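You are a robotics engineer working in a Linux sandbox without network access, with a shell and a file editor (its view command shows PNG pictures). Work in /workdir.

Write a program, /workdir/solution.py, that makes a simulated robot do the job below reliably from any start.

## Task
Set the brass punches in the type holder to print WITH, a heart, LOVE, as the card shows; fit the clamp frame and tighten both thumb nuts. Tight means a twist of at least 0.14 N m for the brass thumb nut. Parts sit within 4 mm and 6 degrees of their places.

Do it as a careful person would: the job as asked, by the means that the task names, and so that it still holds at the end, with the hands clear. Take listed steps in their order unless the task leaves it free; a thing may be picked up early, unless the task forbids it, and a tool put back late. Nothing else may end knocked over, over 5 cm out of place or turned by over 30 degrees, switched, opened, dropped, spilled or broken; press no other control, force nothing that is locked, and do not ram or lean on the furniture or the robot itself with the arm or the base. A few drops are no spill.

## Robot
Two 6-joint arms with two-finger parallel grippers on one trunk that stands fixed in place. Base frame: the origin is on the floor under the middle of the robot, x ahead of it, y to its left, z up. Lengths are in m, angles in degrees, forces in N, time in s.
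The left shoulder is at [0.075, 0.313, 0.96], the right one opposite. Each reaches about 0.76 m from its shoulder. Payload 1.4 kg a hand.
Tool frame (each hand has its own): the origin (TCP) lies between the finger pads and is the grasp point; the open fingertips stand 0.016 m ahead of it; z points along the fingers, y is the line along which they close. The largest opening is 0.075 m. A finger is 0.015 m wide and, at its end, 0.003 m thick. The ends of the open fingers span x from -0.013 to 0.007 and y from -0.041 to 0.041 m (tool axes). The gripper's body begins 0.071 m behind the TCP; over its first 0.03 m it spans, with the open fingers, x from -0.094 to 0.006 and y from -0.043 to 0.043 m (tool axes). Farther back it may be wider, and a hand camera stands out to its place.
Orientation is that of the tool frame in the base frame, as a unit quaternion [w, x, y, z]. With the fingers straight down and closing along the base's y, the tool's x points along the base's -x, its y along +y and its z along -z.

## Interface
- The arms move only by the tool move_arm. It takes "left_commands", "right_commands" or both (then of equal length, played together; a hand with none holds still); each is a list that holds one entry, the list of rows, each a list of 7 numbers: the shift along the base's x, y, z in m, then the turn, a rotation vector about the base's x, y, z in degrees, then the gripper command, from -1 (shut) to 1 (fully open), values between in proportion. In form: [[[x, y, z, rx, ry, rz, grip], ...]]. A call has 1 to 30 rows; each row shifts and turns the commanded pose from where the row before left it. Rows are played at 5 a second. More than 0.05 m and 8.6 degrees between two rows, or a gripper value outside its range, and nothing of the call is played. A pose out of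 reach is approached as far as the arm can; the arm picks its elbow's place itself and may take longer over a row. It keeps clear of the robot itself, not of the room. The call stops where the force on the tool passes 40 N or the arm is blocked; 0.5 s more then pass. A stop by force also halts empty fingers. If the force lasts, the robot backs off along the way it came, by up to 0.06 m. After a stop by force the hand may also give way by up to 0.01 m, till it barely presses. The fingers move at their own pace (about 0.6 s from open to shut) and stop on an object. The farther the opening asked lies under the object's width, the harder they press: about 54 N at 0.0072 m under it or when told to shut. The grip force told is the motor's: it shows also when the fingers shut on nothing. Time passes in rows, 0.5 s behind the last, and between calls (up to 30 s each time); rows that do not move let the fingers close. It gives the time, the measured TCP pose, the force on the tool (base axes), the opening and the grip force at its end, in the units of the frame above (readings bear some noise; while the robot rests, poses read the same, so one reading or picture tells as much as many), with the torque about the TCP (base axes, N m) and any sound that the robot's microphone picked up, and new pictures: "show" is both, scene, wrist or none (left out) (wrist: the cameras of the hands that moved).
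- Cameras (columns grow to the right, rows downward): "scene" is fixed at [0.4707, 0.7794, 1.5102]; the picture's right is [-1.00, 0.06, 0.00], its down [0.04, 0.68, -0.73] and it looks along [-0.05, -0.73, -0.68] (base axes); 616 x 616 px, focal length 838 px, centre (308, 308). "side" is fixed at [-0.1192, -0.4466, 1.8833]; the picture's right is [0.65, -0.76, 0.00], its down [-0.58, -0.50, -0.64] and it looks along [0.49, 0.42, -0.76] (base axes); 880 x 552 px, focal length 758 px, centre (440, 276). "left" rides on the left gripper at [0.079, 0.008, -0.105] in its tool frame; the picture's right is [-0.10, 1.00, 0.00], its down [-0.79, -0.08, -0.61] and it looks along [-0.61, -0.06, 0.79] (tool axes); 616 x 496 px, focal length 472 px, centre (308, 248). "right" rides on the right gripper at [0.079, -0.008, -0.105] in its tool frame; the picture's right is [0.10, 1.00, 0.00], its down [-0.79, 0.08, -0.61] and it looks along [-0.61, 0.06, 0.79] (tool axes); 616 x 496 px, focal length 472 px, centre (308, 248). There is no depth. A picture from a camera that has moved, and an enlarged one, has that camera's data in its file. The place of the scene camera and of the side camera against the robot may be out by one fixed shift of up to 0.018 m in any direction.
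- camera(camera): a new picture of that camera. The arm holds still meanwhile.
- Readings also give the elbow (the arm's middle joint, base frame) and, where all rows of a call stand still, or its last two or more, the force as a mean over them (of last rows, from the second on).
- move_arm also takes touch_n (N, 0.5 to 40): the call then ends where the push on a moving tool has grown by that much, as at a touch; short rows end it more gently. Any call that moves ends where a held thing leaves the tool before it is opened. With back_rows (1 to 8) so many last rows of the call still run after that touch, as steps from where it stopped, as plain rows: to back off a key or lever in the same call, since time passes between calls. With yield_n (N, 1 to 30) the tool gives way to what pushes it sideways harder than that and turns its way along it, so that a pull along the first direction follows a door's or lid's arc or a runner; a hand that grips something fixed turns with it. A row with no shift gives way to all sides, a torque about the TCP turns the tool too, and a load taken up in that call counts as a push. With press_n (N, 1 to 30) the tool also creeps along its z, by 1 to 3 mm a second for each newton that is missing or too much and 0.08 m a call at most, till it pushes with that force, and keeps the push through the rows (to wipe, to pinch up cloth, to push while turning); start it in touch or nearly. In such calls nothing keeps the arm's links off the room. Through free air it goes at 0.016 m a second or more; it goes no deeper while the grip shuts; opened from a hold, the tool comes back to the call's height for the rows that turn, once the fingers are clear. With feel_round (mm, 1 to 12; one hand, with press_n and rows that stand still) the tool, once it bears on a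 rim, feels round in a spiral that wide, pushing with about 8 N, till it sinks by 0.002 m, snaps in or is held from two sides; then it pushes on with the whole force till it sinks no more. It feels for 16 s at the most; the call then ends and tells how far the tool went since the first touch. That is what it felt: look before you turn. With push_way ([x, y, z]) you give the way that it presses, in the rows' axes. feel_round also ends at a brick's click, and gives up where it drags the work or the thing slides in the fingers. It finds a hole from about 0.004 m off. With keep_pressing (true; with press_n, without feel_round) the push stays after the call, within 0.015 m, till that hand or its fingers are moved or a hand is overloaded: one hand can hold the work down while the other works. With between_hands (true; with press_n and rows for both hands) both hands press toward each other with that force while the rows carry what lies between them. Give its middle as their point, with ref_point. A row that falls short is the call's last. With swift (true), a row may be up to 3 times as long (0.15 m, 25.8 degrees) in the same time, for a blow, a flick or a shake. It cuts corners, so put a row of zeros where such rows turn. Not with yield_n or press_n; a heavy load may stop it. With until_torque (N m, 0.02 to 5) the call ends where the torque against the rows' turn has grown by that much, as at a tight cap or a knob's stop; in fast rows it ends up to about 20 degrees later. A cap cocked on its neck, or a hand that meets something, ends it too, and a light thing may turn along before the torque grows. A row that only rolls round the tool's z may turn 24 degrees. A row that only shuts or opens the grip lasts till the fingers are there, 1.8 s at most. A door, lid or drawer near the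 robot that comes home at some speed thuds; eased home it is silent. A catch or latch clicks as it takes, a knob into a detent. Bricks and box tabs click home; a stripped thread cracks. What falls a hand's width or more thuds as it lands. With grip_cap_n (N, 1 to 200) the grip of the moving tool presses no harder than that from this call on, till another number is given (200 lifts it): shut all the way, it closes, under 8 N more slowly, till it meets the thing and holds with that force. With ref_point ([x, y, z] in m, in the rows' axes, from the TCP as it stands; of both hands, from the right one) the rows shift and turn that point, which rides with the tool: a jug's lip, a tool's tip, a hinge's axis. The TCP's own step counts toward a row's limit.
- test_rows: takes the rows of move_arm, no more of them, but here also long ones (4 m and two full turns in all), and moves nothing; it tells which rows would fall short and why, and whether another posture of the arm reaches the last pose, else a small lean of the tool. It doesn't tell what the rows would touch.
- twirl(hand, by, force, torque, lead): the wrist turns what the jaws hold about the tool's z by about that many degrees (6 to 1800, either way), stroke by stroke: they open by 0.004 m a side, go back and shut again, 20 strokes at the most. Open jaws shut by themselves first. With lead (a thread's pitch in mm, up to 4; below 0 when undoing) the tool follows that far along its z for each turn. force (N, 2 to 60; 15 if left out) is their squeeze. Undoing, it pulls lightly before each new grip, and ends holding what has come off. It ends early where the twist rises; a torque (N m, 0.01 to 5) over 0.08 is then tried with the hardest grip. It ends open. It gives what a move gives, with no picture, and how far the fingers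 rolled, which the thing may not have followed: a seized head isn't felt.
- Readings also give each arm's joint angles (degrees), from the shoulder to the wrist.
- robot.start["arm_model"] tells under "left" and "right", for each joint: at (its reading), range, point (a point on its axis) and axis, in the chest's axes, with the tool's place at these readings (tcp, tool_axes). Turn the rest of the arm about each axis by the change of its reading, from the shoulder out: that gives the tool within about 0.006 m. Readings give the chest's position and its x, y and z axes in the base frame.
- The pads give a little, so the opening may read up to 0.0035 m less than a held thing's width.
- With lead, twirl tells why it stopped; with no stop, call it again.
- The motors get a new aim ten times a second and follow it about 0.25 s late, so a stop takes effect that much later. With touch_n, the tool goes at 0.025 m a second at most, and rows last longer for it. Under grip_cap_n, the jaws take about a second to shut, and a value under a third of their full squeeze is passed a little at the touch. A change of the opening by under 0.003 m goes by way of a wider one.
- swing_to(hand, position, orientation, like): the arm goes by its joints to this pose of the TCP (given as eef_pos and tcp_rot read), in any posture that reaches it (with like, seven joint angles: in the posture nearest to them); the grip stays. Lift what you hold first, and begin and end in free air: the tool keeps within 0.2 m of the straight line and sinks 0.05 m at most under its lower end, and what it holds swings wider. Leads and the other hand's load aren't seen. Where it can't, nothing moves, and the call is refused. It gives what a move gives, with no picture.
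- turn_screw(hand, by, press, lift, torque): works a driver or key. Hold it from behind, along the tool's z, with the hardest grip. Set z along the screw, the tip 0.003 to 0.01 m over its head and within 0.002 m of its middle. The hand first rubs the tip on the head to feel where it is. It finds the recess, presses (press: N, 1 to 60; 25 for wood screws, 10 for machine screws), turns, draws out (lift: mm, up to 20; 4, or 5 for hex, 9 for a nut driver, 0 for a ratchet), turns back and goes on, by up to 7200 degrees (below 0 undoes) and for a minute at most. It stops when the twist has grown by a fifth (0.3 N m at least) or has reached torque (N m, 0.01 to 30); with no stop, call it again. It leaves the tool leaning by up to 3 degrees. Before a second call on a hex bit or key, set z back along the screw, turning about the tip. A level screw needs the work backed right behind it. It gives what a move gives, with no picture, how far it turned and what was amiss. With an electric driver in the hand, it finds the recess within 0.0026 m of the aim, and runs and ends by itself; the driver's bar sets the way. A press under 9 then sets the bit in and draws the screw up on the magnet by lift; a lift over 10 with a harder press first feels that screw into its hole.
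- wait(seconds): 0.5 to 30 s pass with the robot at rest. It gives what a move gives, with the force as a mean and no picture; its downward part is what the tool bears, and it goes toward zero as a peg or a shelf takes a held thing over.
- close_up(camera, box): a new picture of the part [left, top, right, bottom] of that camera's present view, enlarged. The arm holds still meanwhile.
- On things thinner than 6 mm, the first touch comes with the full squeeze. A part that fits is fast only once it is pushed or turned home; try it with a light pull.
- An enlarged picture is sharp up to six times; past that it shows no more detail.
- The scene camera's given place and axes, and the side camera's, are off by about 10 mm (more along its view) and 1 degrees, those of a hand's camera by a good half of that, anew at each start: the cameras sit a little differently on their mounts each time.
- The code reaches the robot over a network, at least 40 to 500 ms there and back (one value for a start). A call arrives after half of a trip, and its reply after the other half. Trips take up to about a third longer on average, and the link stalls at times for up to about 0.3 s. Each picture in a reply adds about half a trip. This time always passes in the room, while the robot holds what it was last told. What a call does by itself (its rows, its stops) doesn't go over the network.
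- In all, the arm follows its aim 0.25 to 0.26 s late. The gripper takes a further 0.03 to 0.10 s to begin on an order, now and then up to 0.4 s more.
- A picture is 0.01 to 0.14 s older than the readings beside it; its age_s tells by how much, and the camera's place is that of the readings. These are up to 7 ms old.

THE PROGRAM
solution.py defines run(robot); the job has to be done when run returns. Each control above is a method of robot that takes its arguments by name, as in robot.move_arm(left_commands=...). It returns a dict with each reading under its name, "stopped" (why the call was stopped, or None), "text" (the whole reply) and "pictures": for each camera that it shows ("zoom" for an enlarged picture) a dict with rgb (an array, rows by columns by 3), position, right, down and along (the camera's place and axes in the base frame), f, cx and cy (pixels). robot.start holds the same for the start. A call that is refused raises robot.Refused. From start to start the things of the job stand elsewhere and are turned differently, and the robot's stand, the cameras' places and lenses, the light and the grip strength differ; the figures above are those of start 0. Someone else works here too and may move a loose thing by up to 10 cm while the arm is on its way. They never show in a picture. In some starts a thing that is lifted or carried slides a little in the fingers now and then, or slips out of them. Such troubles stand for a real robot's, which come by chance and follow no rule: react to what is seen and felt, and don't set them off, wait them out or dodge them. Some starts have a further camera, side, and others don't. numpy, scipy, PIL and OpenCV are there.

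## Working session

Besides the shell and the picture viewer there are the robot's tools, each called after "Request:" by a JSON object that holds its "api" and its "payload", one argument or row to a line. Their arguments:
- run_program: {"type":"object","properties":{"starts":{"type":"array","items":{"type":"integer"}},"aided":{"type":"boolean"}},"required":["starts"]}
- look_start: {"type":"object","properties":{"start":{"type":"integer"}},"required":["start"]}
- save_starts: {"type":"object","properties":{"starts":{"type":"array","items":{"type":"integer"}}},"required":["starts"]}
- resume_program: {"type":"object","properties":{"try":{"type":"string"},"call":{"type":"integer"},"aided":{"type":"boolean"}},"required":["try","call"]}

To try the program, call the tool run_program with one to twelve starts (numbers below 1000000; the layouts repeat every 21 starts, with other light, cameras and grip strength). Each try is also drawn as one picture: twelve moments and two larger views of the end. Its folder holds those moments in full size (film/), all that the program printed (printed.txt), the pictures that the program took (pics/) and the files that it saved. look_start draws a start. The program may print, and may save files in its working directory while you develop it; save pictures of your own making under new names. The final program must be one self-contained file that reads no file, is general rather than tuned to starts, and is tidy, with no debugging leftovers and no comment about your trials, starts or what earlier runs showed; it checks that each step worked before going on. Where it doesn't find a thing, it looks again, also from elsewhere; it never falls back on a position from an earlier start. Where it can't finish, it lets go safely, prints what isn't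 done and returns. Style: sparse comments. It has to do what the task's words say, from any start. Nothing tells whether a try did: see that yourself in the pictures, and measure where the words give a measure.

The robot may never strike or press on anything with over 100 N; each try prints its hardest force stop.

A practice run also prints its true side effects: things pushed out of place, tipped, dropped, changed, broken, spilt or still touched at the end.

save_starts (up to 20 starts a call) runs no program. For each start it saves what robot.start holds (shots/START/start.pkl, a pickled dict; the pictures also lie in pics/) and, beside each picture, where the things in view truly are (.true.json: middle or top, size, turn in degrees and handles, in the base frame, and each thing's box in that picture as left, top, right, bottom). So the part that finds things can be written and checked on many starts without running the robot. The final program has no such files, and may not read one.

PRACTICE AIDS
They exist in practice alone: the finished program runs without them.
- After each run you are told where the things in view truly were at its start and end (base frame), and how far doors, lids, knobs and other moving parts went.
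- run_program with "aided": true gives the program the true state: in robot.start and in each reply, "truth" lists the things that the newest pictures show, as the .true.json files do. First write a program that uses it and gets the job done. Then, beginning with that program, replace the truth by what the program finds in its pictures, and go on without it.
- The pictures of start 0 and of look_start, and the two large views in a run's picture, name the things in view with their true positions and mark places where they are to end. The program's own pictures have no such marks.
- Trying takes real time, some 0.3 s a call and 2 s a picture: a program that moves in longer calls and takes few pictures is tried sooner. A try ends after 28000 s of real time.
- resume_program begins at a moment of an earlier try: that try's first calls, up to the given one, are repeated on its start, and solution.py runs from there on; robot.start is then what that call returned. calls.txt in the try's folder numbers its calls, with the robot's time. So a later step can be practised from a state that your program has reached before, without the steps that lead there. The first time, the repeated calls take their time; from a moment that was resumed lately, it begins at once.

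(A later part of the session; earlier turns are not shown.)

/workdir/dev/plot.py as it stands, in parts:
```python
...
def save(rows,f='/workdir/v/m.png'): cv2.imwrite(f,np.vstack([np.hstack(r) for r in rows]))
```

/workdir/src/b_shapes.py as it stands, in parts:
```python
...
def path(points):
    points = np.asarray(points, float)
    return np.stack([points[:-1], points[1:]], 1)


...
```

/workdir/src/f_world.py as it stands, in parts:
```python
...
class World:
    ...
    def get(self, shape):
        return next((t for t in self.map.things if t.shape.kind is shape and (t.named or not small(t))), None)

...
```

View /workdir/runs/043_start105/film.png

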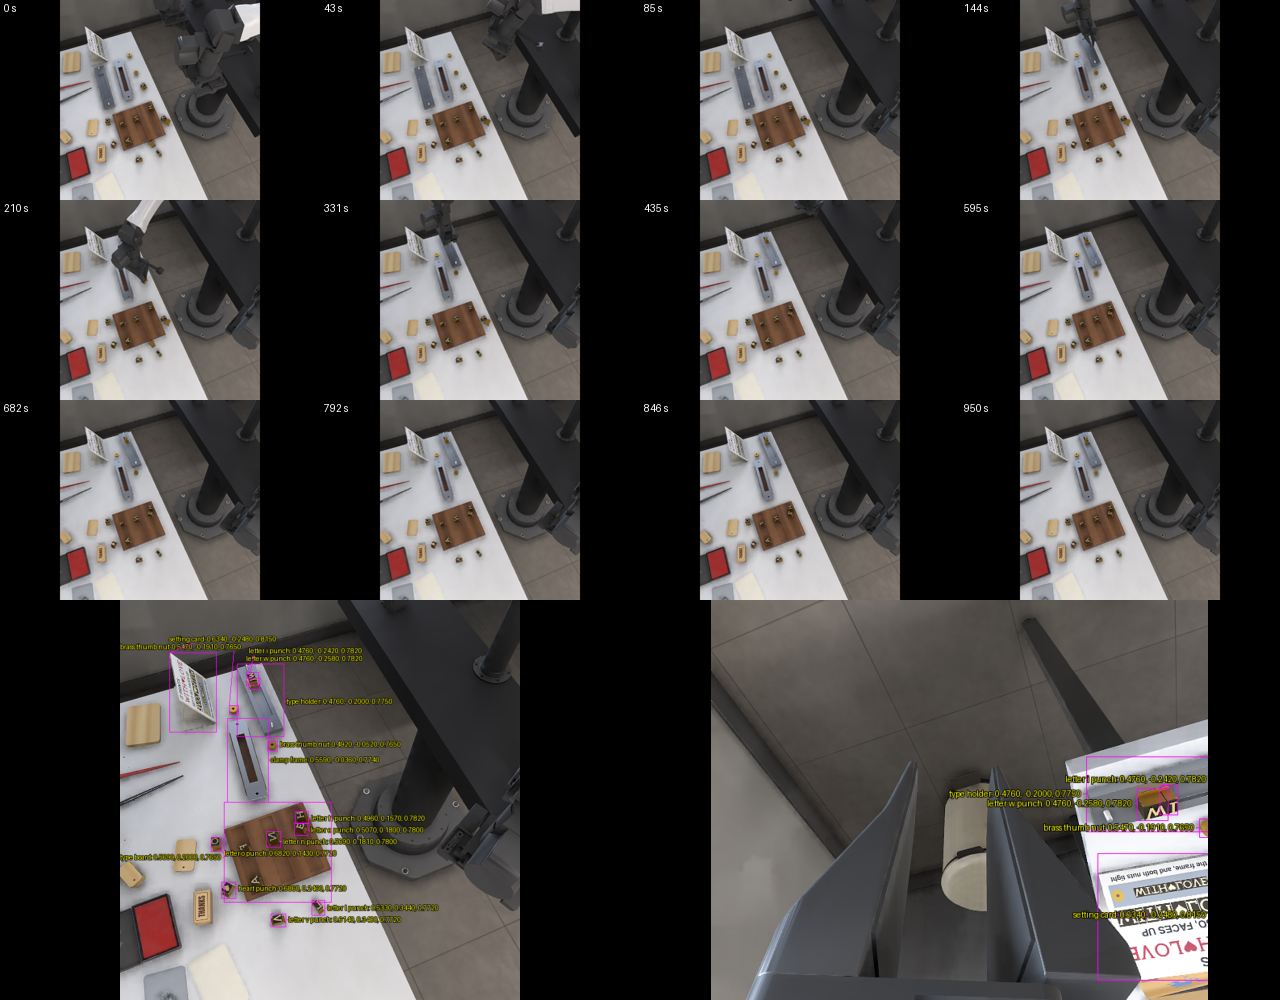

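View /workdir/runs/043_start63/film.png

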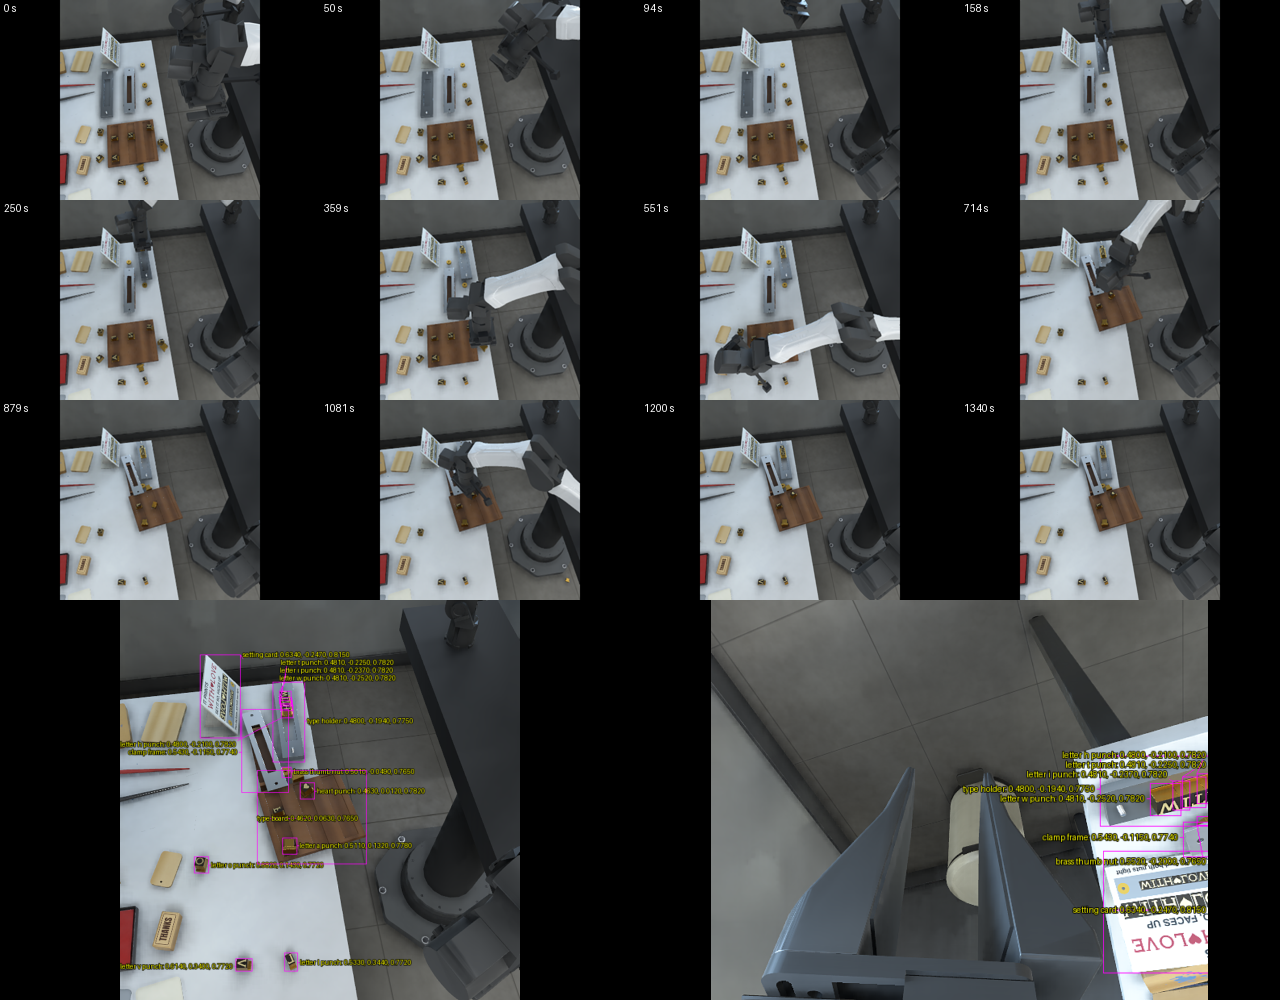

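```bash
cd /workdir && cat src/h_job.py
```

```text
# ---------------------------------------------------------------- the job

SNUG, TIGHT, PATIENCE = 0.17, 0.22, 1200
NUT_GRIP, THREAD_START, PITCH = tips_at(0, 0, 3, 0), 27.5, 1.0
SWINGS = [shift(x) @ about(0.011 * Z, turn(Y, angle)) for angle, x in grid([0, -10, 10, -22, 22], [0, -0.002, 0.002])]
ASIDE = np.r_[np.zeros((2, 2)), circle(0, 1, 0, 6)[[0, 3, 1, 4, 2, 5], :2]] * MM
FACE, HOLES = 0.024 * Z, A([-STUD * X, STUD * X]) * MM
ON_STUD = A([0.003, 0.003, 0.002, 0.02, 0.02, 0.02])
HUNG = [shift(z=z) @ pose(R=rot(lean)) for z, lean in
        ((0.007, 4 * Y), (0.007, -4 * Y), (0.015, 0 * X), (0.011, 28 * X), (0.011, -28 * X))]


def seated(seat, goal):
    off = abs(apply(seat, FACE) - apply(goal, FACE))
    return (off < A([4, 1.8, 2.8]) * MM).all() and norm(rotvec(seat @ inv(goal))) < 12


class Job:
    def __init__(self, robot):
        self.robot, self.world = robot, World(robot)
        self.map, self.planner, self.right = self.world.map, Planner(self.world), self.world.arms["right"]
        self.row, self.nuts, self.misplaced, self.origin = [], {}, set(), None
        self.twists, self.misses = collections.Counter(), collections.Counter()

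    def loose(self, shape):
        """The loose things that are, or may be, of a shape; the likeliest first."""
        known = self.world.get(shape)
        if known or shape.radius > 0.03:
            return [known] * bool(known)
        maybe = [t for t in self.map.things if t.shape is shape or (shape.glyph and t.shape.glyph and not t.named)]
        return sorted(maybe, key=lambda t: abs(width_of(t.shape) - width_of(shape)) + 0.0005 * t.moves)

    def find(self, shape):
        for _ in range(2):
            if not self.loose(shape):
                self.world.survey(lambda: self.loose(shape))
        if not self.loose(shape):
            raise Trouble("a part is nowhere to be seen")
        return self.loose(shape)[0]

    def look(self, arm, thing):
        """Measures a thing afresh with a hand's camera; gives the view, or None if it does not show there."""
        if thing not in self.map.things:
            return None
        self.map.loosen(thing, [0.002, 0.002, 0.0003, 0, 0, 0.0005 / thing.shape.radius])
        view = self.world.scan(arm.side, thing.middle, 0.05)
        return view if thing in view.seen else None

    def look_again(self, arm, thing):
        """Looks from higher up, and for a thing that does not show there, all round."""
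        arm.travel(arm.within_reach([shift(z=0.05) @ arm.pose], 1)[0])
        view = self.look(arm, thing)
        if not view:
            self.map.remove(thing)
            self.world.scan(arm.side)
        return view

    def check_hold(self, arm, view):
        """Measures how the held thing sits in the fingers; tells whether it could."""
        tool, down = self.world.aim(view).hand.T, -self.origin.release[2, :3]
        slid = [tool @ swing @ arm.in_hand @ pose(sag * MM * down) for swing in SWINGS for sag in range(0, 16, 3)]
        for freedom in (PINCHED, LOOSE):
            T = self.world.measure(view, arm.held, slid, freedom, tool[:3, :3])
            if T is not None:
                arm.in_hand = inv(tool) @ T
                return True
        return False

    # ------------------------------------------------------------ picking up and setting down

    def approach(self, thing, plan):
        """Looks at a thing from close above and brings the fingers down to it; tells whether they got there."""
        arm, grasp = plan.arm, plan.grasp
        back, failure = shift(z=-HOVER * (1 if small(thing) else 1.5)), (thing, arm, grasp.kind)
        self.planner.failures[failure] += 0.02
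        arm.asked = plan.spread if small(thing) else 0.075
        arm.travel(thing.T @ grasp.pick @ back)
        if not self.look(arm, thing):
            self.planner.failures[failure] += 0.4
            self.look_again(arm, thing)
            return False
        goal, arm.asked = thing.T @ grasp.pick, plan.spread
        off = between(arm.pose, goal @ back)
        if norm(off[:3]) > 0.008 or norm(off[3:]) > 0.1 or arm.reach(goal) < -3 or np.isinf(
                self.planner.crowding(thing, goal, grasp.width, plan.spread, 0.0005)):
            return False
        leeway = 1 + 1.5 * arm.stretch(goal)
        if arm.go(goal @ shift(z=-0.028), within=1.5 * leeway) and arm.go(goal, within=leeway * A([0.8, 1, 0.7])):
            return True
        self.planner.failures[failure] += 0.5
        arm.go(goal @ back)
        return False

    def take(self, thing, plan):
        arm, grasp = plan.arm, plan.grasp
        if not self.approach(thing, plan):
            return False
        if thing.shape is STRAY_FRAME:
            arm.push(-0.0015 * Z)
        arm.grip(0)
        if not max(0.003, grasp.width - 0.006) < arm.opening < grasp.width + 0.009:
            self.planner.failures[thing, arm, grasp.kind] += 0.5
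            arm.grip(plan.spread)
            arm.go(arm.pose @ shift(z=-HOVER))
            return False
        self.map.remove(thing)
        self.misplaced.discard(thing)
        self.origin = plan._replace(release=arm.pose @ inv(grasp.hold))
        arm.held, arm.in_hand, arm.least = thing, inv(grasp.hold), max(0.002, grasp.width - 0.0075)
        arm.push(0.028 * Z, step=0.007)
        arm.ahead = STILL
        return True

    def nudge(self, thing, plan):
        arm = plan.arm
        if self.approach(thing, plan):
            thing.moves += 1
            arm.go(plan.release @ arm.pose, 0.008, 3)
            self.map.put(thing, pose(0.7 * place(plan.release)) @ thing.T, 0.008)
            arm.go(arm.pose @ shift(z=-1.5 * HOVER))
            if not self.look(arm, thing):
                self.look_again(arm, thing)

    def let_go(self, arm, gap=0.01):
        thing, arm.held = arm.held, None
        thing.T = arm.pose @ arm.in_hand
        arm.grip(min(0.075, arm.opening + 0.002 + gap))
        arm.go(arm.pose @ shift(z=-HOVER), step=0.008)
        return thing

    def set_down(self, plan, floor=TABLE):
        arm, thing = plan.arm, plan.arm.held
        arm.travel(shift(z=0.035) @ plan.release @ plan.grasp.hold)
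        view = self.world.scan(arm.side, apply(plan.release, thing.shape.middle), 0.05)
        self.check_hold(arm, view)
        tools = [plan.release @ inv(arm.in_hand), plan.release @ plan.grasp.hold]
        tools = [grounded(thing.shape, tool @ arm.in_hand, floor - 0.0003) @ inv(arm.in_hand) for tool in tools]
        tool = tools[int(np.isinf(strain(arm, shift(z=0.002) @ tools[0])))]
        if arm.go(shift(z=0.01) @ tool, within=3) or arm.force[2] < 10:
            arm.go(tool, 0.004, (3, 3, 1), 2)
        T = self.let_go(arm).T
        if thing.shape.kind is HOLDER:
            thing.floor = TABLE
        self.map.put(thing, flat(*T[:2, 3], heading(T[:3, 0]), floor) if tilt(T) < 45 else T)
        self.look(arm, thing)

    def put_back(self):
        corners = apply(self.origin.release, self.origin.arm.held.shape.corners)
        self.set_down(self.origin, max(TABLE, corners[:, 2].min()))

    def shuttle(self, thing):
        """Brings a small thing a step nearer to being fitted; if it is hemmed in, a neighbour goes first."""
        spares = [shape for name, shape in PUNCHES.items() if name not in ROW]
        others = [t for t in self.map.things if small(t) and t is not thing and t.moves < 6
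                  and not (t.named and t.shape in spares) and norm(t.middle - thing.middle) < 0.16]
        for each in [thing] + sorted(others, key=lambda t: norm(t.middle - thing.middle) + 0.1 * t.moves):
            plan = each.moves < 9 and self.planner.shuttle(each)
            if plan:
                if self.take(each, plan):
                    each.moves += 1
                    self.set_down(plan)
                return
            plan = each is thing and thing.moves < 9 and tilt(thing.T) > 20 and self.planner.nudge(thing)
            if plan:
                return self.nudge(thing, plan)
        raise Trouble("a part cannot be taken where it lies")

    def fetch(self, thing):
        """Takes a small thing as it is needed for fitting, or works toward that; tells whether it is in the hand."""
        ready = tilt(thing.T) < 14 and (thing.named or thing.shape is NUT)
        plans = self.planner.holds(self.right, thing, fitting_grasps(thing.shape)) if ready else []
        if plans and plans[0].cost < 1 + 0.2 * max(0, thing.moves - 1):
            return self.take(thing, plans[0])
        self.shuttle(thing)
        return False

    # ------------------------------------------------------------ the steps

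    def on_bench(self, holder):
        bench = self.planner.bench
        return bench and holder.floor and gap_between(HOLDER, holder.T, bench.T) <= 0.015

    def bring_holder(self, holder):
        planner = self.planner
        loose, (crowded,) = planner.in_the_way(planner.bench.T[None])
        if crowded.any():
            return self.shuttle(loose[crowded.argmax()])
        plan = planner.transfer(holder, planner.bench.T)
        if plan:
            return self.take(holder, plan) and self.set_down(plan)
        frame, near = self.world.get(FRAME), [t for t in loose if holder.distance(t.middle) < 0.03]
        if frame and frame.moves < 3 and holder.distance(frame.middle) < 0.042:
            plan = planner.shove(frame, holder)
        if not plan and not near:
            raise Trouble("the holder cannot be brought within reach")
        return self.nudge(frame, plan) if plan else self.shuttle(min(near, key=lambda t: t.moves))

    def read_seat(self, view, holder, punch):
        """Where a punch of the row sits as a view shows it, or None if it is not seated there."""
        T, goal = self.world.measure(self.world.aim(view), punch), self.world.fitted[punch]
        if T is None or not seated(inv(holder.T) @ T, goal):
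            return None
        face = view.on_plane(view.project(apply(T, FACE)), apply(punch.T, FACE)[2])
        return shift(apply(inv(holder.T), face)[0] - goal[0, 3]) @ goal

    def sight(self, arm, holder):
        """Measures the holder, the end of its row and the held part in one view; tells whether the holder is there."""
        view = self.look(arm, holder)
        if view:
            self.check_hold(arm, view)
            for punch in self.row[-1:] * (holder.shape is HOLDER):
                seat = self.read_seat(view, holder, punch)
                if seat is not None:
                    self.world.fitted[punch] = seat
        return bool(view)

    @staticmethod
    def seat(arm, holder, goal, rim, tries):
        """Lowers the held part past a rim onto a pose in the holder; if it lands on the rim, it is tried beside."""
        height = lambda: (inv(holder.T) @ arm.pose @ arm.in_hand - goal)[2, 3]
        for aside in tries:
            arm.go(holder.T @ shift(*aside, rim + 0.002) @ goal @ inv(arm.in_hand), 0.005, (0.6, 0.45, 1.3))
            for _ in range(2):
                arm.push(-(height() + 0.0005) * Z)
                if height() < 0.0015 or arm.force[2] > 6:
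                    break
            if height() < 0.45 * rim:
                return True
        return False

    def set_punch(self, punch, holder):
        arm, fitted, width = self.right, self.world.fitted, width_of(punch.shape)
        flip = turn(Z, 0 if arm.in_hand[0, 0] > 0 else 180)
        at = lambda x, up=0.0: shift(x, 0, POCKET_FLOOR * MM + up) @ flip

        def tool(back, up):
            end = fitted[self.row[-1]][0, 3] - width_of(self.row[-1].shape) / 2 if self.row else POCKET_END * MM
            return holder.T @ at(end - width / 2 - back, up) @ inv(arm.in_hand)

        for viewpoint in ((0.005, 0.034), (0.025, 0.04), (-0.012, 0.055)):
            arm.travel(tool(*viewpoint))
            if not self.sight(arm, holder):
                continue
            if arm.reach(tool(0, 0)) < -2 or tilt(tool(0, 0)) < 160:
                break
            arm.go(tool(0.005, 0.028), within=1.5)
            arm.go(tool(0.004, 0.009), within=2)
            self.sight(arm, holder)
            goal = at(self.close_row(arm, holder) - 0.0014 if self.row else PACKED[0] - 0.003)
            if self.seat(arm, holder, goal, 0.0056, ASIDE[:, ::-1] * (0.4, 1)):
                self.let_go(arm, 0.008)
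                return self.confirm_punch(punch, holder, goal)
            arm.go(tool(0.005, 0.034))
        self.put_back()

    def close_row(self, arm, holder):
        """Shoves the row together with the held punch; gives the place at which that then stands."""
        along = lambda: (inv(holder.T) @ arm.pose @ arm.in_hand)[0, 3]
        arm.push((np.clip(PACKED[len(self.row)] - along(), 0.002, 0.012) + 0.008) * holder.T[:3, 0], step=0.002)
        for punch, x in zip(self.row, PACKED):
            self.world.fitted[punch][0, 3] = x
        return along()

    def confirm_punch(self, punch, holder, goal):
        """Adds a punch to the row if it shows seated; if not, it counts as loose again."""
        arm, fitted = self.right, self.world.fitted
        fitted[punch] = goal
        for _ in range(2):
            view = self.look(arm, holder)
            seat = view and self.read_seat(view, holder, punch)
            if seat is not None:
                fitted[punch] = seat
                return self.row.append(punch)
            arm.travel(shift(z=0.02) @ arm.pose)
        self.map.put(punch, holder.T @ fitted.pop(punch))
        if not self.look(arm, punch):
            self.look_again(arm, punch)

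    def check_row(self, holder):
        """Reads the whole row over; from a punch that is amiss on, it has to be set anew."""
        world, found = self.world, set()
        for x, y, z in ((-4, 0, 70), (-10, 0, 70), (-15, 0, 70), (0, 6, 85), (10, -6, 60), (-8, 3, 55), (20, 0, 65)):
            next_up = max(world.fitted[punch][0, 3] for punch in self.row if punch not in found)
            self.right.travel(holder.T @ shift(next_up) @ tips_at(x, y, z, 180))
            view = self.look(self.right, holder)
            found |= {punch for punch in self.row if view and punch not in found and view.inside(punch.middle, 50)
                      and self.read_seat(view, holder, punch) is not None}
            if len(found) == len(ROW):
                holder.shape = world.base = SET_HOLDER
                return world.fitted.clear()
        if not view:
            return self.look_again(self.right, holder)
        while any(punch not in found for punch in self.row):
            punch = self.row.pop()
            self.map.put(punch, holder.T @ world.fitted.pop(punch))
            self.misplaced.add(punch)
        world.scan("right")

    def fit_frame(self, frame, holder):
        seat = shift(z=FRAME_SEAT * MM)
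        plan = self.planner.transfer(frame, holder.T @ shift(z=0.004) @ seat)
        if not plan:
            raise Trouble("the frame cannot be brought onto the holder")
        if not self.take(frame, plan):
            return
        arm = plan.arm
        tool = lambda up: holder.T @ shift(z=up) @ seat @ inv(arm.in_hand)
        for height in (0.04, 0.055, 0.034):
            arm.travel(tool(height))
            if not self.sight(arm, holder):
                continue
            arm.go(tool(0.026), within=1.5)
            self.sight(arm, holder)
            arm.go(tool(0.0205), within=(1.2, 0.7, 1.5))
            if self.seat(arm, holder, shift(z=0.007) @ seat, 0.007, ASIDE * (1.6, 0.7)):
                arm.push(-(arm.pose - tool(0.001))[2, 3] * Z)
                self.let_go(arm, 0.012)
                return self.confirm_frame(arm, frame, holder)
            arm.go(tool(0.035))
        self.put_back()

    def read_frame(self, arm, frame, holder):
        """The frame's pose on the holder, or None, and how far its holes are from their seats."""
        view = self.look(arm, holder) or self.world.view(arm.side)
        frame.T = holder.T @ shift(z=FRAME_SEAT * MM)
        for freedom in (ROCKING, LOOSE):
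            T = self.world.measure(view, frame, frame.T @ HUNG, freedom, holder.T[:3, :3])
            if T is not None:
                return T, abs(apply(T, HOLES) - apply(frame.T, HOLES)).max(0)
        return None, Z

    def confirm_frame(self, arm, frame, holder):
        """Accepts the frame if it shows seated; one that hangs on the studs is pressed down by its bars first."""
        T, off = self.read_frame(arm, frame, holder)
        if norm(off) > 0.005 > norm(off[:2]):
            arm, above = self.right, holder.T @ tips_at(0, 0, 58, 180)
            arm.asked = 0.03
            arm.travel(above)
            arm.go(holder.T @ tips_at(0, 0, NUT_SEAT + 1, 180), 0.004, tries=1)
            arm.go(above)
            arm.grip(0.075)
            T, off = self.read_frame(arm, frame, holder)
        if norm(off) < 0.005:
            holder.shape = self.world.base = CLAMPED_HOLDER
        elif T is not None:
            frame.shape, frame.floor = STRAY_FRAME, None
            self.map.put(frame, T)

    # ------------------------------------------------------------ the nuts

    def stroke(self, holder, stud, height):
        """A nut's poses along the longest turn that the hand can give it on a stud."""
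        at = lambda angles: holder.T @ shift(stud * MM, 0, height * MM) @ turn(Z, -angles)
        angles = np.arange(0, 720, 3)
        tools = at(angles) @ NUT_GRIP
        free = np.minimum(self.right.reach(tools), self.right.reach(tools @ shift(z=-HOVER))) > 5
        free &= self.world.room_for_hand(tools, 0.034) > -0.005
        best = max(np.split(angles, np.flatnonzero(~free)), key=len)[1:]
        if len(best) < 15:
            raise Trouble("there is no room to turn a nut")
        best = np.linspace(best[0], best[-1], len(best) // 4 + 2)
        return pose(np.outer(best[0] - best, Z) * PITCH * MM / 360) @ at(best)

    def mount(self, nut, stud):
        self.map.remove(nut)
        self.nuts[stud], self.twists[stud], self.misses[stud] = nut, 0, 0
        self.world.fitted[nut] = shift(stud * MM, 0, THREAD_START * MM)

    def free_studs(self):
        return [stud for stud in (STUD, -STUD) if stud not in self.nuts]

    def check_stud(self, holder, stud):
        """Looks whether a nut has fallen onto a stud: upright it may stay, upside down it has to come off."""
        arm, world = self.right, self.world
        arm.travel(self.stroke(holder, stud, THREAD_START)[0] @ NUT_GRIP @ shift(z=-HOVER))
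        view = world.aim(self.look(arm, holder) or world.view(arm.side))
        at = holder.T @ shift(stud * MM)
        nut = next((t for t in self.map.things if small(t) and norm((t.middle - place(at))[:2]) < 0.012), None)
        poses = at @ shift(z=THREAD_START * MM), at @ shift(z=(NUT_SEAT + 11) * MM) @ turn(X, 180)
        fit = either_way_up(view, best_of(refit(view, NUT, [T], 0.008, nut, ON_STUD) for T in poses), nut)
        if believable(fit) and norm((fit.middle - place(at))[:2]) < 0.005:
            self.map.remove(nut)
            nut = Thing(NUT, fit.T)
            if tilt(fit.T) < 15:
                return self.mount(nut, stud)
            world.record(view, nut, fit)
            self.misplaced.add(nut)

    def start_nut(self, nut, holder, stud):
        """Sets the held nut on a stud and turns it, till a light pull shows that the thread has it."""
        arm = self.right

        def poses(up):
            way = self.stroke(holder, stud, THREAD_START + up) @ turn(Z, heading((NUT_GRIP @ arm.in_hand)[:3, 0]))
            return way[int(skip * len(way)):]

        for skip, spread in ((0.45, 1.8), (0.25, 3.0), (0.6, 2.4)):
            arm.travel(poses(24)[0] @ inv(arm.in_hand))
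            if not self.sight(arm, holder) or tilt(arm.in_hand) < 165:
                continue
            arm.go(poses(9)[0] @ inv(arm.in_hand), within=1.5)
            self.sight(arm, holder)
            self.seat(arm, holder, inv(holder.T) @ poses(-1)[0], 0.0035, ASIDE * spread)
            arm.follow(poses(-2)[1:] @ inv(arm.in_hand), until_torque=TIGHT)
            low = arm.pose
            arm.follow([shift(z=0.007) @ low], 0.003)
            if (arm.pose - low)[2, 3] / MM + arm.force[2] / 2 < -0.5:
                arm.follow([low], 0.003)
                self.let_go(arm, 0.012)
                return self.mount(nut, stud)
            arm.go(shift(z=0.02) @ low)
        self.put_back()
        self.check_stud(holder, stud)

    def sight_nut(self, holder, stud):
        """Measures a nut on its stud, and by it the holder if too little of that shows; tells whether it is there."""
        world, nut = self.world, self.nuts[stud]
        self.map.loosen(holder, [0.002, 0.002, 0, 0, 0, 0.01])
        view = world.view("right")
        seen = world.track(view, holder)
        fit = refit(world.aim(view), NUT, [nut.T], 0.008, nut, ON_STUD)
        if fit.support < 0.55:
            return False
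        off = place(fit.T) - place(nut.T)
        if not seen:
            holder.T = shift(*off[:2]) @ holder.T
        world.fitted[nut][2, 3] = np.clip(world.fitted[nut][2, 3] + off[2], NUT_SEAT * MM, STUD_TOP * MM)
        return True

    def turn_nut(self, holder, stud):
        """Gives a nut one stroke: briskly while it runs down, and once it bears, slowly till it is tight."""
        arm, snug = self.right, self.twists[stud] > 0
        tools = lambda: np.array_split(self.stroke(holder, stud, NUT_SEAT) @ NUT_GRIP, 1 + 2 * snug)[int(snug)]
        arm.asked = 0.034
        arm.travel(tools()[0] @ shift(z=-HOVER))
        if not self.sight_nut(holder, stud):
            self.misses[stud] += 1
            self.look_again(arm, holder)
            if self.misses[stud] > 2:
                del self.world.fitted[self.nuts.pop(stud)]
            return
        way, stopped = tools(), None
        if arm.go(way[0] @ shift(z=-0.02), within=2) and arm.go(way[0], within=(0.8, 1.2, 1.2), tries=3):
            arm.grip(0)
            if abs(arm.opening - 0.021) < 0.003:
                reply = arm.follow(way[1:], spin=2 if snug else 13, until_torque=TIGHT if snug else SNUG)
                self.misses[stud], stopped = 0, reply["stopped"]
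            arm.grip(0.034)
        arm.go(arm.pose @ shift(z=-HOVER))
        bears = stopped and "torque" in stopped and self.world.fitted[self.nuts[stud]][2, 3] < (NUT_SEAT + 3.5) * MM
        self.twists[stud] = self.twists[stud] + 1 if bears else 0

    # ------------------------------------------------------------ the whole

    def step(self):
        """Does the next thing that is needed; tells whether there was any."""
        world, planner = self.world, self.planner
        holder = self.find(HOLDER)
        misplaced = [t for t in self.map.things if t in self.misplaced]
        if not self.on_bench(holder):
            if not world.clamped:
                self.find(FRAME)
            planner.choose_bench()
        if not self.on_bench(holder):
            self.bring_holder(holder)
        elif misplaced:
            self.shuttle(max(misplaced, key=lambda t: t.middle[1]))
        elif len(self.row) < len(ROW):
            punch = self.find(PUNCHES[ROW[len(self.row)]])
            if self.fetch(punch):
                self.set_punch(punch, holder)
        elif holder.shape is HOLDER:
            self.check_row(holder)
        elif not world.clamped:
            self.fit_frame(self.find(FRAME), holder)
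        elif len(self.nuts) < 2:
            nut = self.find(NUT)
            if self.fetch(nut):
                self.start_nut(nut, holder, self.free_studs()[0])
        elif min(self.twists[stud] for stud in self.nuts) < 3:
            self.turn_nut(holder, min(self.nuts, key=lambda stud: self.twists[stud]))
        else:
            return False
        return True

    def recover(self, arm):
        """Frees a hand after a mishap: what it still holds goes back, what it lost is looked for."""
        if arm.opening > arm.least:
            return self.put_back()
        thing, arm.held, holder = arm.held, None, self.world.holder
        if not small(thing):
            self.world.note_fall(thing.shape, arm.pose @ arm.in_hand)
        arm.go(arm.within_reach([shift(z=0.04 if small(thing) else 0.09) @ arm.pose], 1)[0])
        arm.grip(0.075)
        over_holder = holder and holder.distance(place(arm.pose) * [1, 1, 0] + TABLE * Z) < 0.02
        if over_holder and thing.shape.kind is FRAME:
            self.confirm_frame(arm, thing, holder)
        self.world.scan(arm.side)
        if over_holder and thing.shape is NUT and self.world.clamped:
            for stud in self.free_studs():
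                self.check_stud(holder, stud)

    def begin(self):
        for arm in self.world.arms.values():
            self.world.calibrate(arm)
        views = self.world.survey()
        if not self.world.complete():
            views += self.world.survey(self.world.complete)
        self.world.chart_table(views)

    def work(self):
        troubles, surveyed, steps = 0, 0, collections.defaultdict(list)
        while True:
            times = steps[len(self.row), self.world.base, len(self.nuts)]
            times.append(self.world.clock)
            if len(times) > (90 if len(self.nuts) == 2 else 40) or times[-1] - times[0] > PATIENCE:
                raise Trouble("too many tries came to nothing")
            try:
                for arm in self.world.arms.values():
                    if arm.held:
                        self.recover(arm)
                if surveyed < troubles:
                    surveyed = troubles
                    self.world.survey()
                if not self.step():
                    return
            except Slipped:
                pass
            except (Trouble, self.robot.Refused):
                troubles += 1
                if troubles > 3:
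                    raise

    def undone(self):
        punches = ["the punches " + " ".join(ROW[len(self.row):])] * (len(self.row) < len(ROW))
        loose = 2 - sum(self.twists[stud] > 0 for stud in self.nuts)
        return punches + ["the clamp frame"] * (not self.world.clamped) + ["%d of the nuts" % loose] * (loose > 0)

    def withdraw(self):
        for arm in self.world.arms.values():
            with contextlib.suppress(Trouble, self.robot.Refused):
                if arm.held:
                    self.recover(arm)
            with contextlib.suppress(Trouble, self.robot.Refused):
                if arm.held:
                    self.let_go(arm)
                arm.travel(arm.home)


def run(robot):
    job = Job(robot)
    try:
        job.begin()
        job.work()
    except (Trouble, robot.Refused) as trouble:
        print("Stopped: %s." % trouble)
    job.withdraw()
    print("Not done: %s." % ", ".join(job.undone()) if job.undone() else "The type is set and both nuts are tight.")
```

```bash
cd /workdir && cat > dev/sheet.py <<'E'
import sys,glob,os,json
from PIL import Image,ImageDraw
run,a,b,out=sys.argv[1],int(sys.argv[2]),int(sys.argv[3]),sys.argv[4]
T={int(l.split()[0]):l.split()[1] for l in open(run+'/calls.txt')}
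fs=[f for f in sorted(glob.glob(run+'/pics/*.png')) if a<=int(os.path.basename(f).split('_')[0])<=b and 'zoom' not in f]
cols=4;w,h=400,322
S=Image.new('RGB',(cols*w,((len(fs)+cols-1)//cols)*h))
for i,f in enumerate(fs):
    im=Image.open(f).convert('RGB').resize((w,h));n=int(os.path.basename(f).split('_')[0])
    ImageDraw.Draw(im).text((3,3),os.path.basename(f)+' '+T.get(n,''),fill=(255,255,0));S.paste(im,(i%cols*w,i//cols*h))
S.save(out);print(len(fs))
E
awk '$2>325 && $2<600' runs/043_start105/calls.txt | awk '{printf "%s:%s:%s ",$1,$2,substr($4,1,3)}'; echo; echo; awk '$2>530 && $2<730' runs/043_start63/calls.txt | awk '{printf "%s:%s:%s ",$1,$2,substr($4,1,3)}'
```

```text
189:325.3:mov 190:326.6:mov 191:327.7:mov 192:329.3:mov 193:330.8:mov 194:332.0:mov 195:334.2:mov 196:334.5:cam 197:338.7:mov 198:341.7:mov 199:342.0:cam 200:343.7:mov 201:345.3:mov 202:346.5:mov 203:347.7:mov 204:349.0:mov 205:350.1:mov 206:351.4:mov 207:353.4:mov 208:355.8:mov 209:357.6:mov 210:359.1:mov 211:359.4:cam 212:364.8:mov 213:365.1:cam 214:366.9:mov 215:368.4:mov 216:369.6:mov 217:370.8:mov 218:372.0:mov 219:373.3:mov 220:374.5:mov 221:376.5:mov 222:379.0:mov 223:380.9:mov 224:382.4:mov 225:382.8:cam 226:383.4:clo 227:388.2:mov 228:389.6:mov 229:389.9:cam 230:390.8:clo 231:391.4:clo 232:392.0:clo 233:392.7:clo 234:396.6:mov 235:396.9:cam 236:400.3:mov 237:400.6:cam 238:401.2:clo 239:402.0:clo 240:404.4:mov 241:404.7:cam 242:407.2:mov 243:407.5:cam 244:410.3:mov 245:410.6:cam 246:414.5:mov 247:417.9:mov 248:418.2:cam 249:421.3:mov 250:421.6:cam 251:424.2:mov 252:424.5:cam 253:427.2:mov 254:427.5:cam 255:428.3:clo 256:435.4:mov 257:435.7:cam 258:439.6:mov 259:441.0:mov 260:442.4:mov 261:442.7:cam 262:443.6:clo 263:444.1:clo 264:444.7:clo 265:445.3:clo 266:449.4:mov 267:449.7:cam 268:452.5:mov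 269:452.8:cam 270:455.7:mov 271:456.0:cam 272:458.5:mov 273:458.8:cam 274:462.0:mov 275:462.3:cam 276:466.1:mov 277:469.6:mov 278:469.9:cam 279:473.0:mov 280:473.3:cam 281:476.2:mov 282:476.5:cam 283:479.0:mov 284:479.3:cam 285:482.8:mov 286:483.1:cam 287:487.2:mov 288:488.6:mov 289:490.0:mov 290:490.3:cam 291:491.2:clo 292:491.7:clo 293:492.4:clo 294:493.0:clo 295:497.1:mov 296:497.4:cam 297:500.6:mov 298:500.9:cam 299:503.3:mov 300:503.6:cam 301:506.1:mov 302:506.4:cam 303:509.2:mov 304:509.4:cam 305:513.4:mov 306:517.3:mov 307:517.6:cam 308:520.5:mov 309:520.8:cam 310:523.6:mov 311:523.9:cam 312:526.7:mov 313:527.0:cam 314:527.8:clo 315:535.5:mov 316:535.8:cam 317:540.1:mov 318:541.5:mov 319:542.9:mov 320:543.2:cam 321:544.1:clo 322:544.6:clo 323:545.2:clo 324:548.8:mov 325:549.0:cam 326:551.4:mov 327:551.6:cam 328:555.2:mov 329:555.5:cam 330:558.1:mov 331:558.4:cam 332:561.5:mov 333:561.8:cam 334:565.9:mov 335:569.2:mov 336:569.5:cam 337:572.6:mov 338:572.8:cam 339:575.0:mov 340:575.2:cam 341:577.8:mov 342:578.1:cam 343:578.8:clo 344:586.9:mov 345:587.2:cam 346:591.5:mov 347:593.0:mov 348:594.4:mov 349:594.7:cam 350:595.6:clo 351:596.1:clo 352:596.7:clo 

271:530.9:mov 272:532.4:mov 273:534.8:mov 274:535.3:cam 275:539.5:mov 276:543.7:mov 277:544.3:cam 278:546.4:mov 279:548.2:mov 280:549.6:mov 281:551.0:mov 282:552.6:mov 283:554.1:mov 284:556.2:mov 285:561.7:mov 286:562.3:cam 287:565.2:mov 288:567.1:mov 289:568.6:mov 290:571.0:mov 291:571.6:cam 292:572.7:clo 293:583.2:mov 294:587.6:mov 295:588.2:cam 296:589.2:clo 297:602.0:mov 298:606.1:mov 299:606.7:cam 300:607.7:clo 301:615.6:mov 302:616.1:cam 303:617.0:clo 304:622.8:cam 305:628.3:mov 306:628.8:cam 307:629.8:clo 308:632.1:mov 309:632.5:cam 310:633.5:clo 311:638.7:mov 312:640.3:mov 313:640.8:cam 314:642.2:clo 315:643.2:clo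 316:644.2:clo 317:645.0:clo 318:645.9:clo 319:647.0:clo 320:660.1:clo 321:667.0:mov 322:667.5:cam 323:668.4:clo 324:674.5:mov 325:676.4:mov 326:677.9:mov 327:679.4:mov 328:680.8:mov 329:683.1:mov 330:689.0:mov 331:689.5:cam 332:690.4:clo 333:693.3:mov 334:695.1:mov 335:696.5:mov 336:699.0:mov 337:699.5:cam 338:700.5:clo 339:710.1:mov 340:714.4:mov 341:715.1:cam 342:716.1:clo 343:721.4:clo 344:724.4:mov 345:725.0:cam 346:726.1:clo 
```

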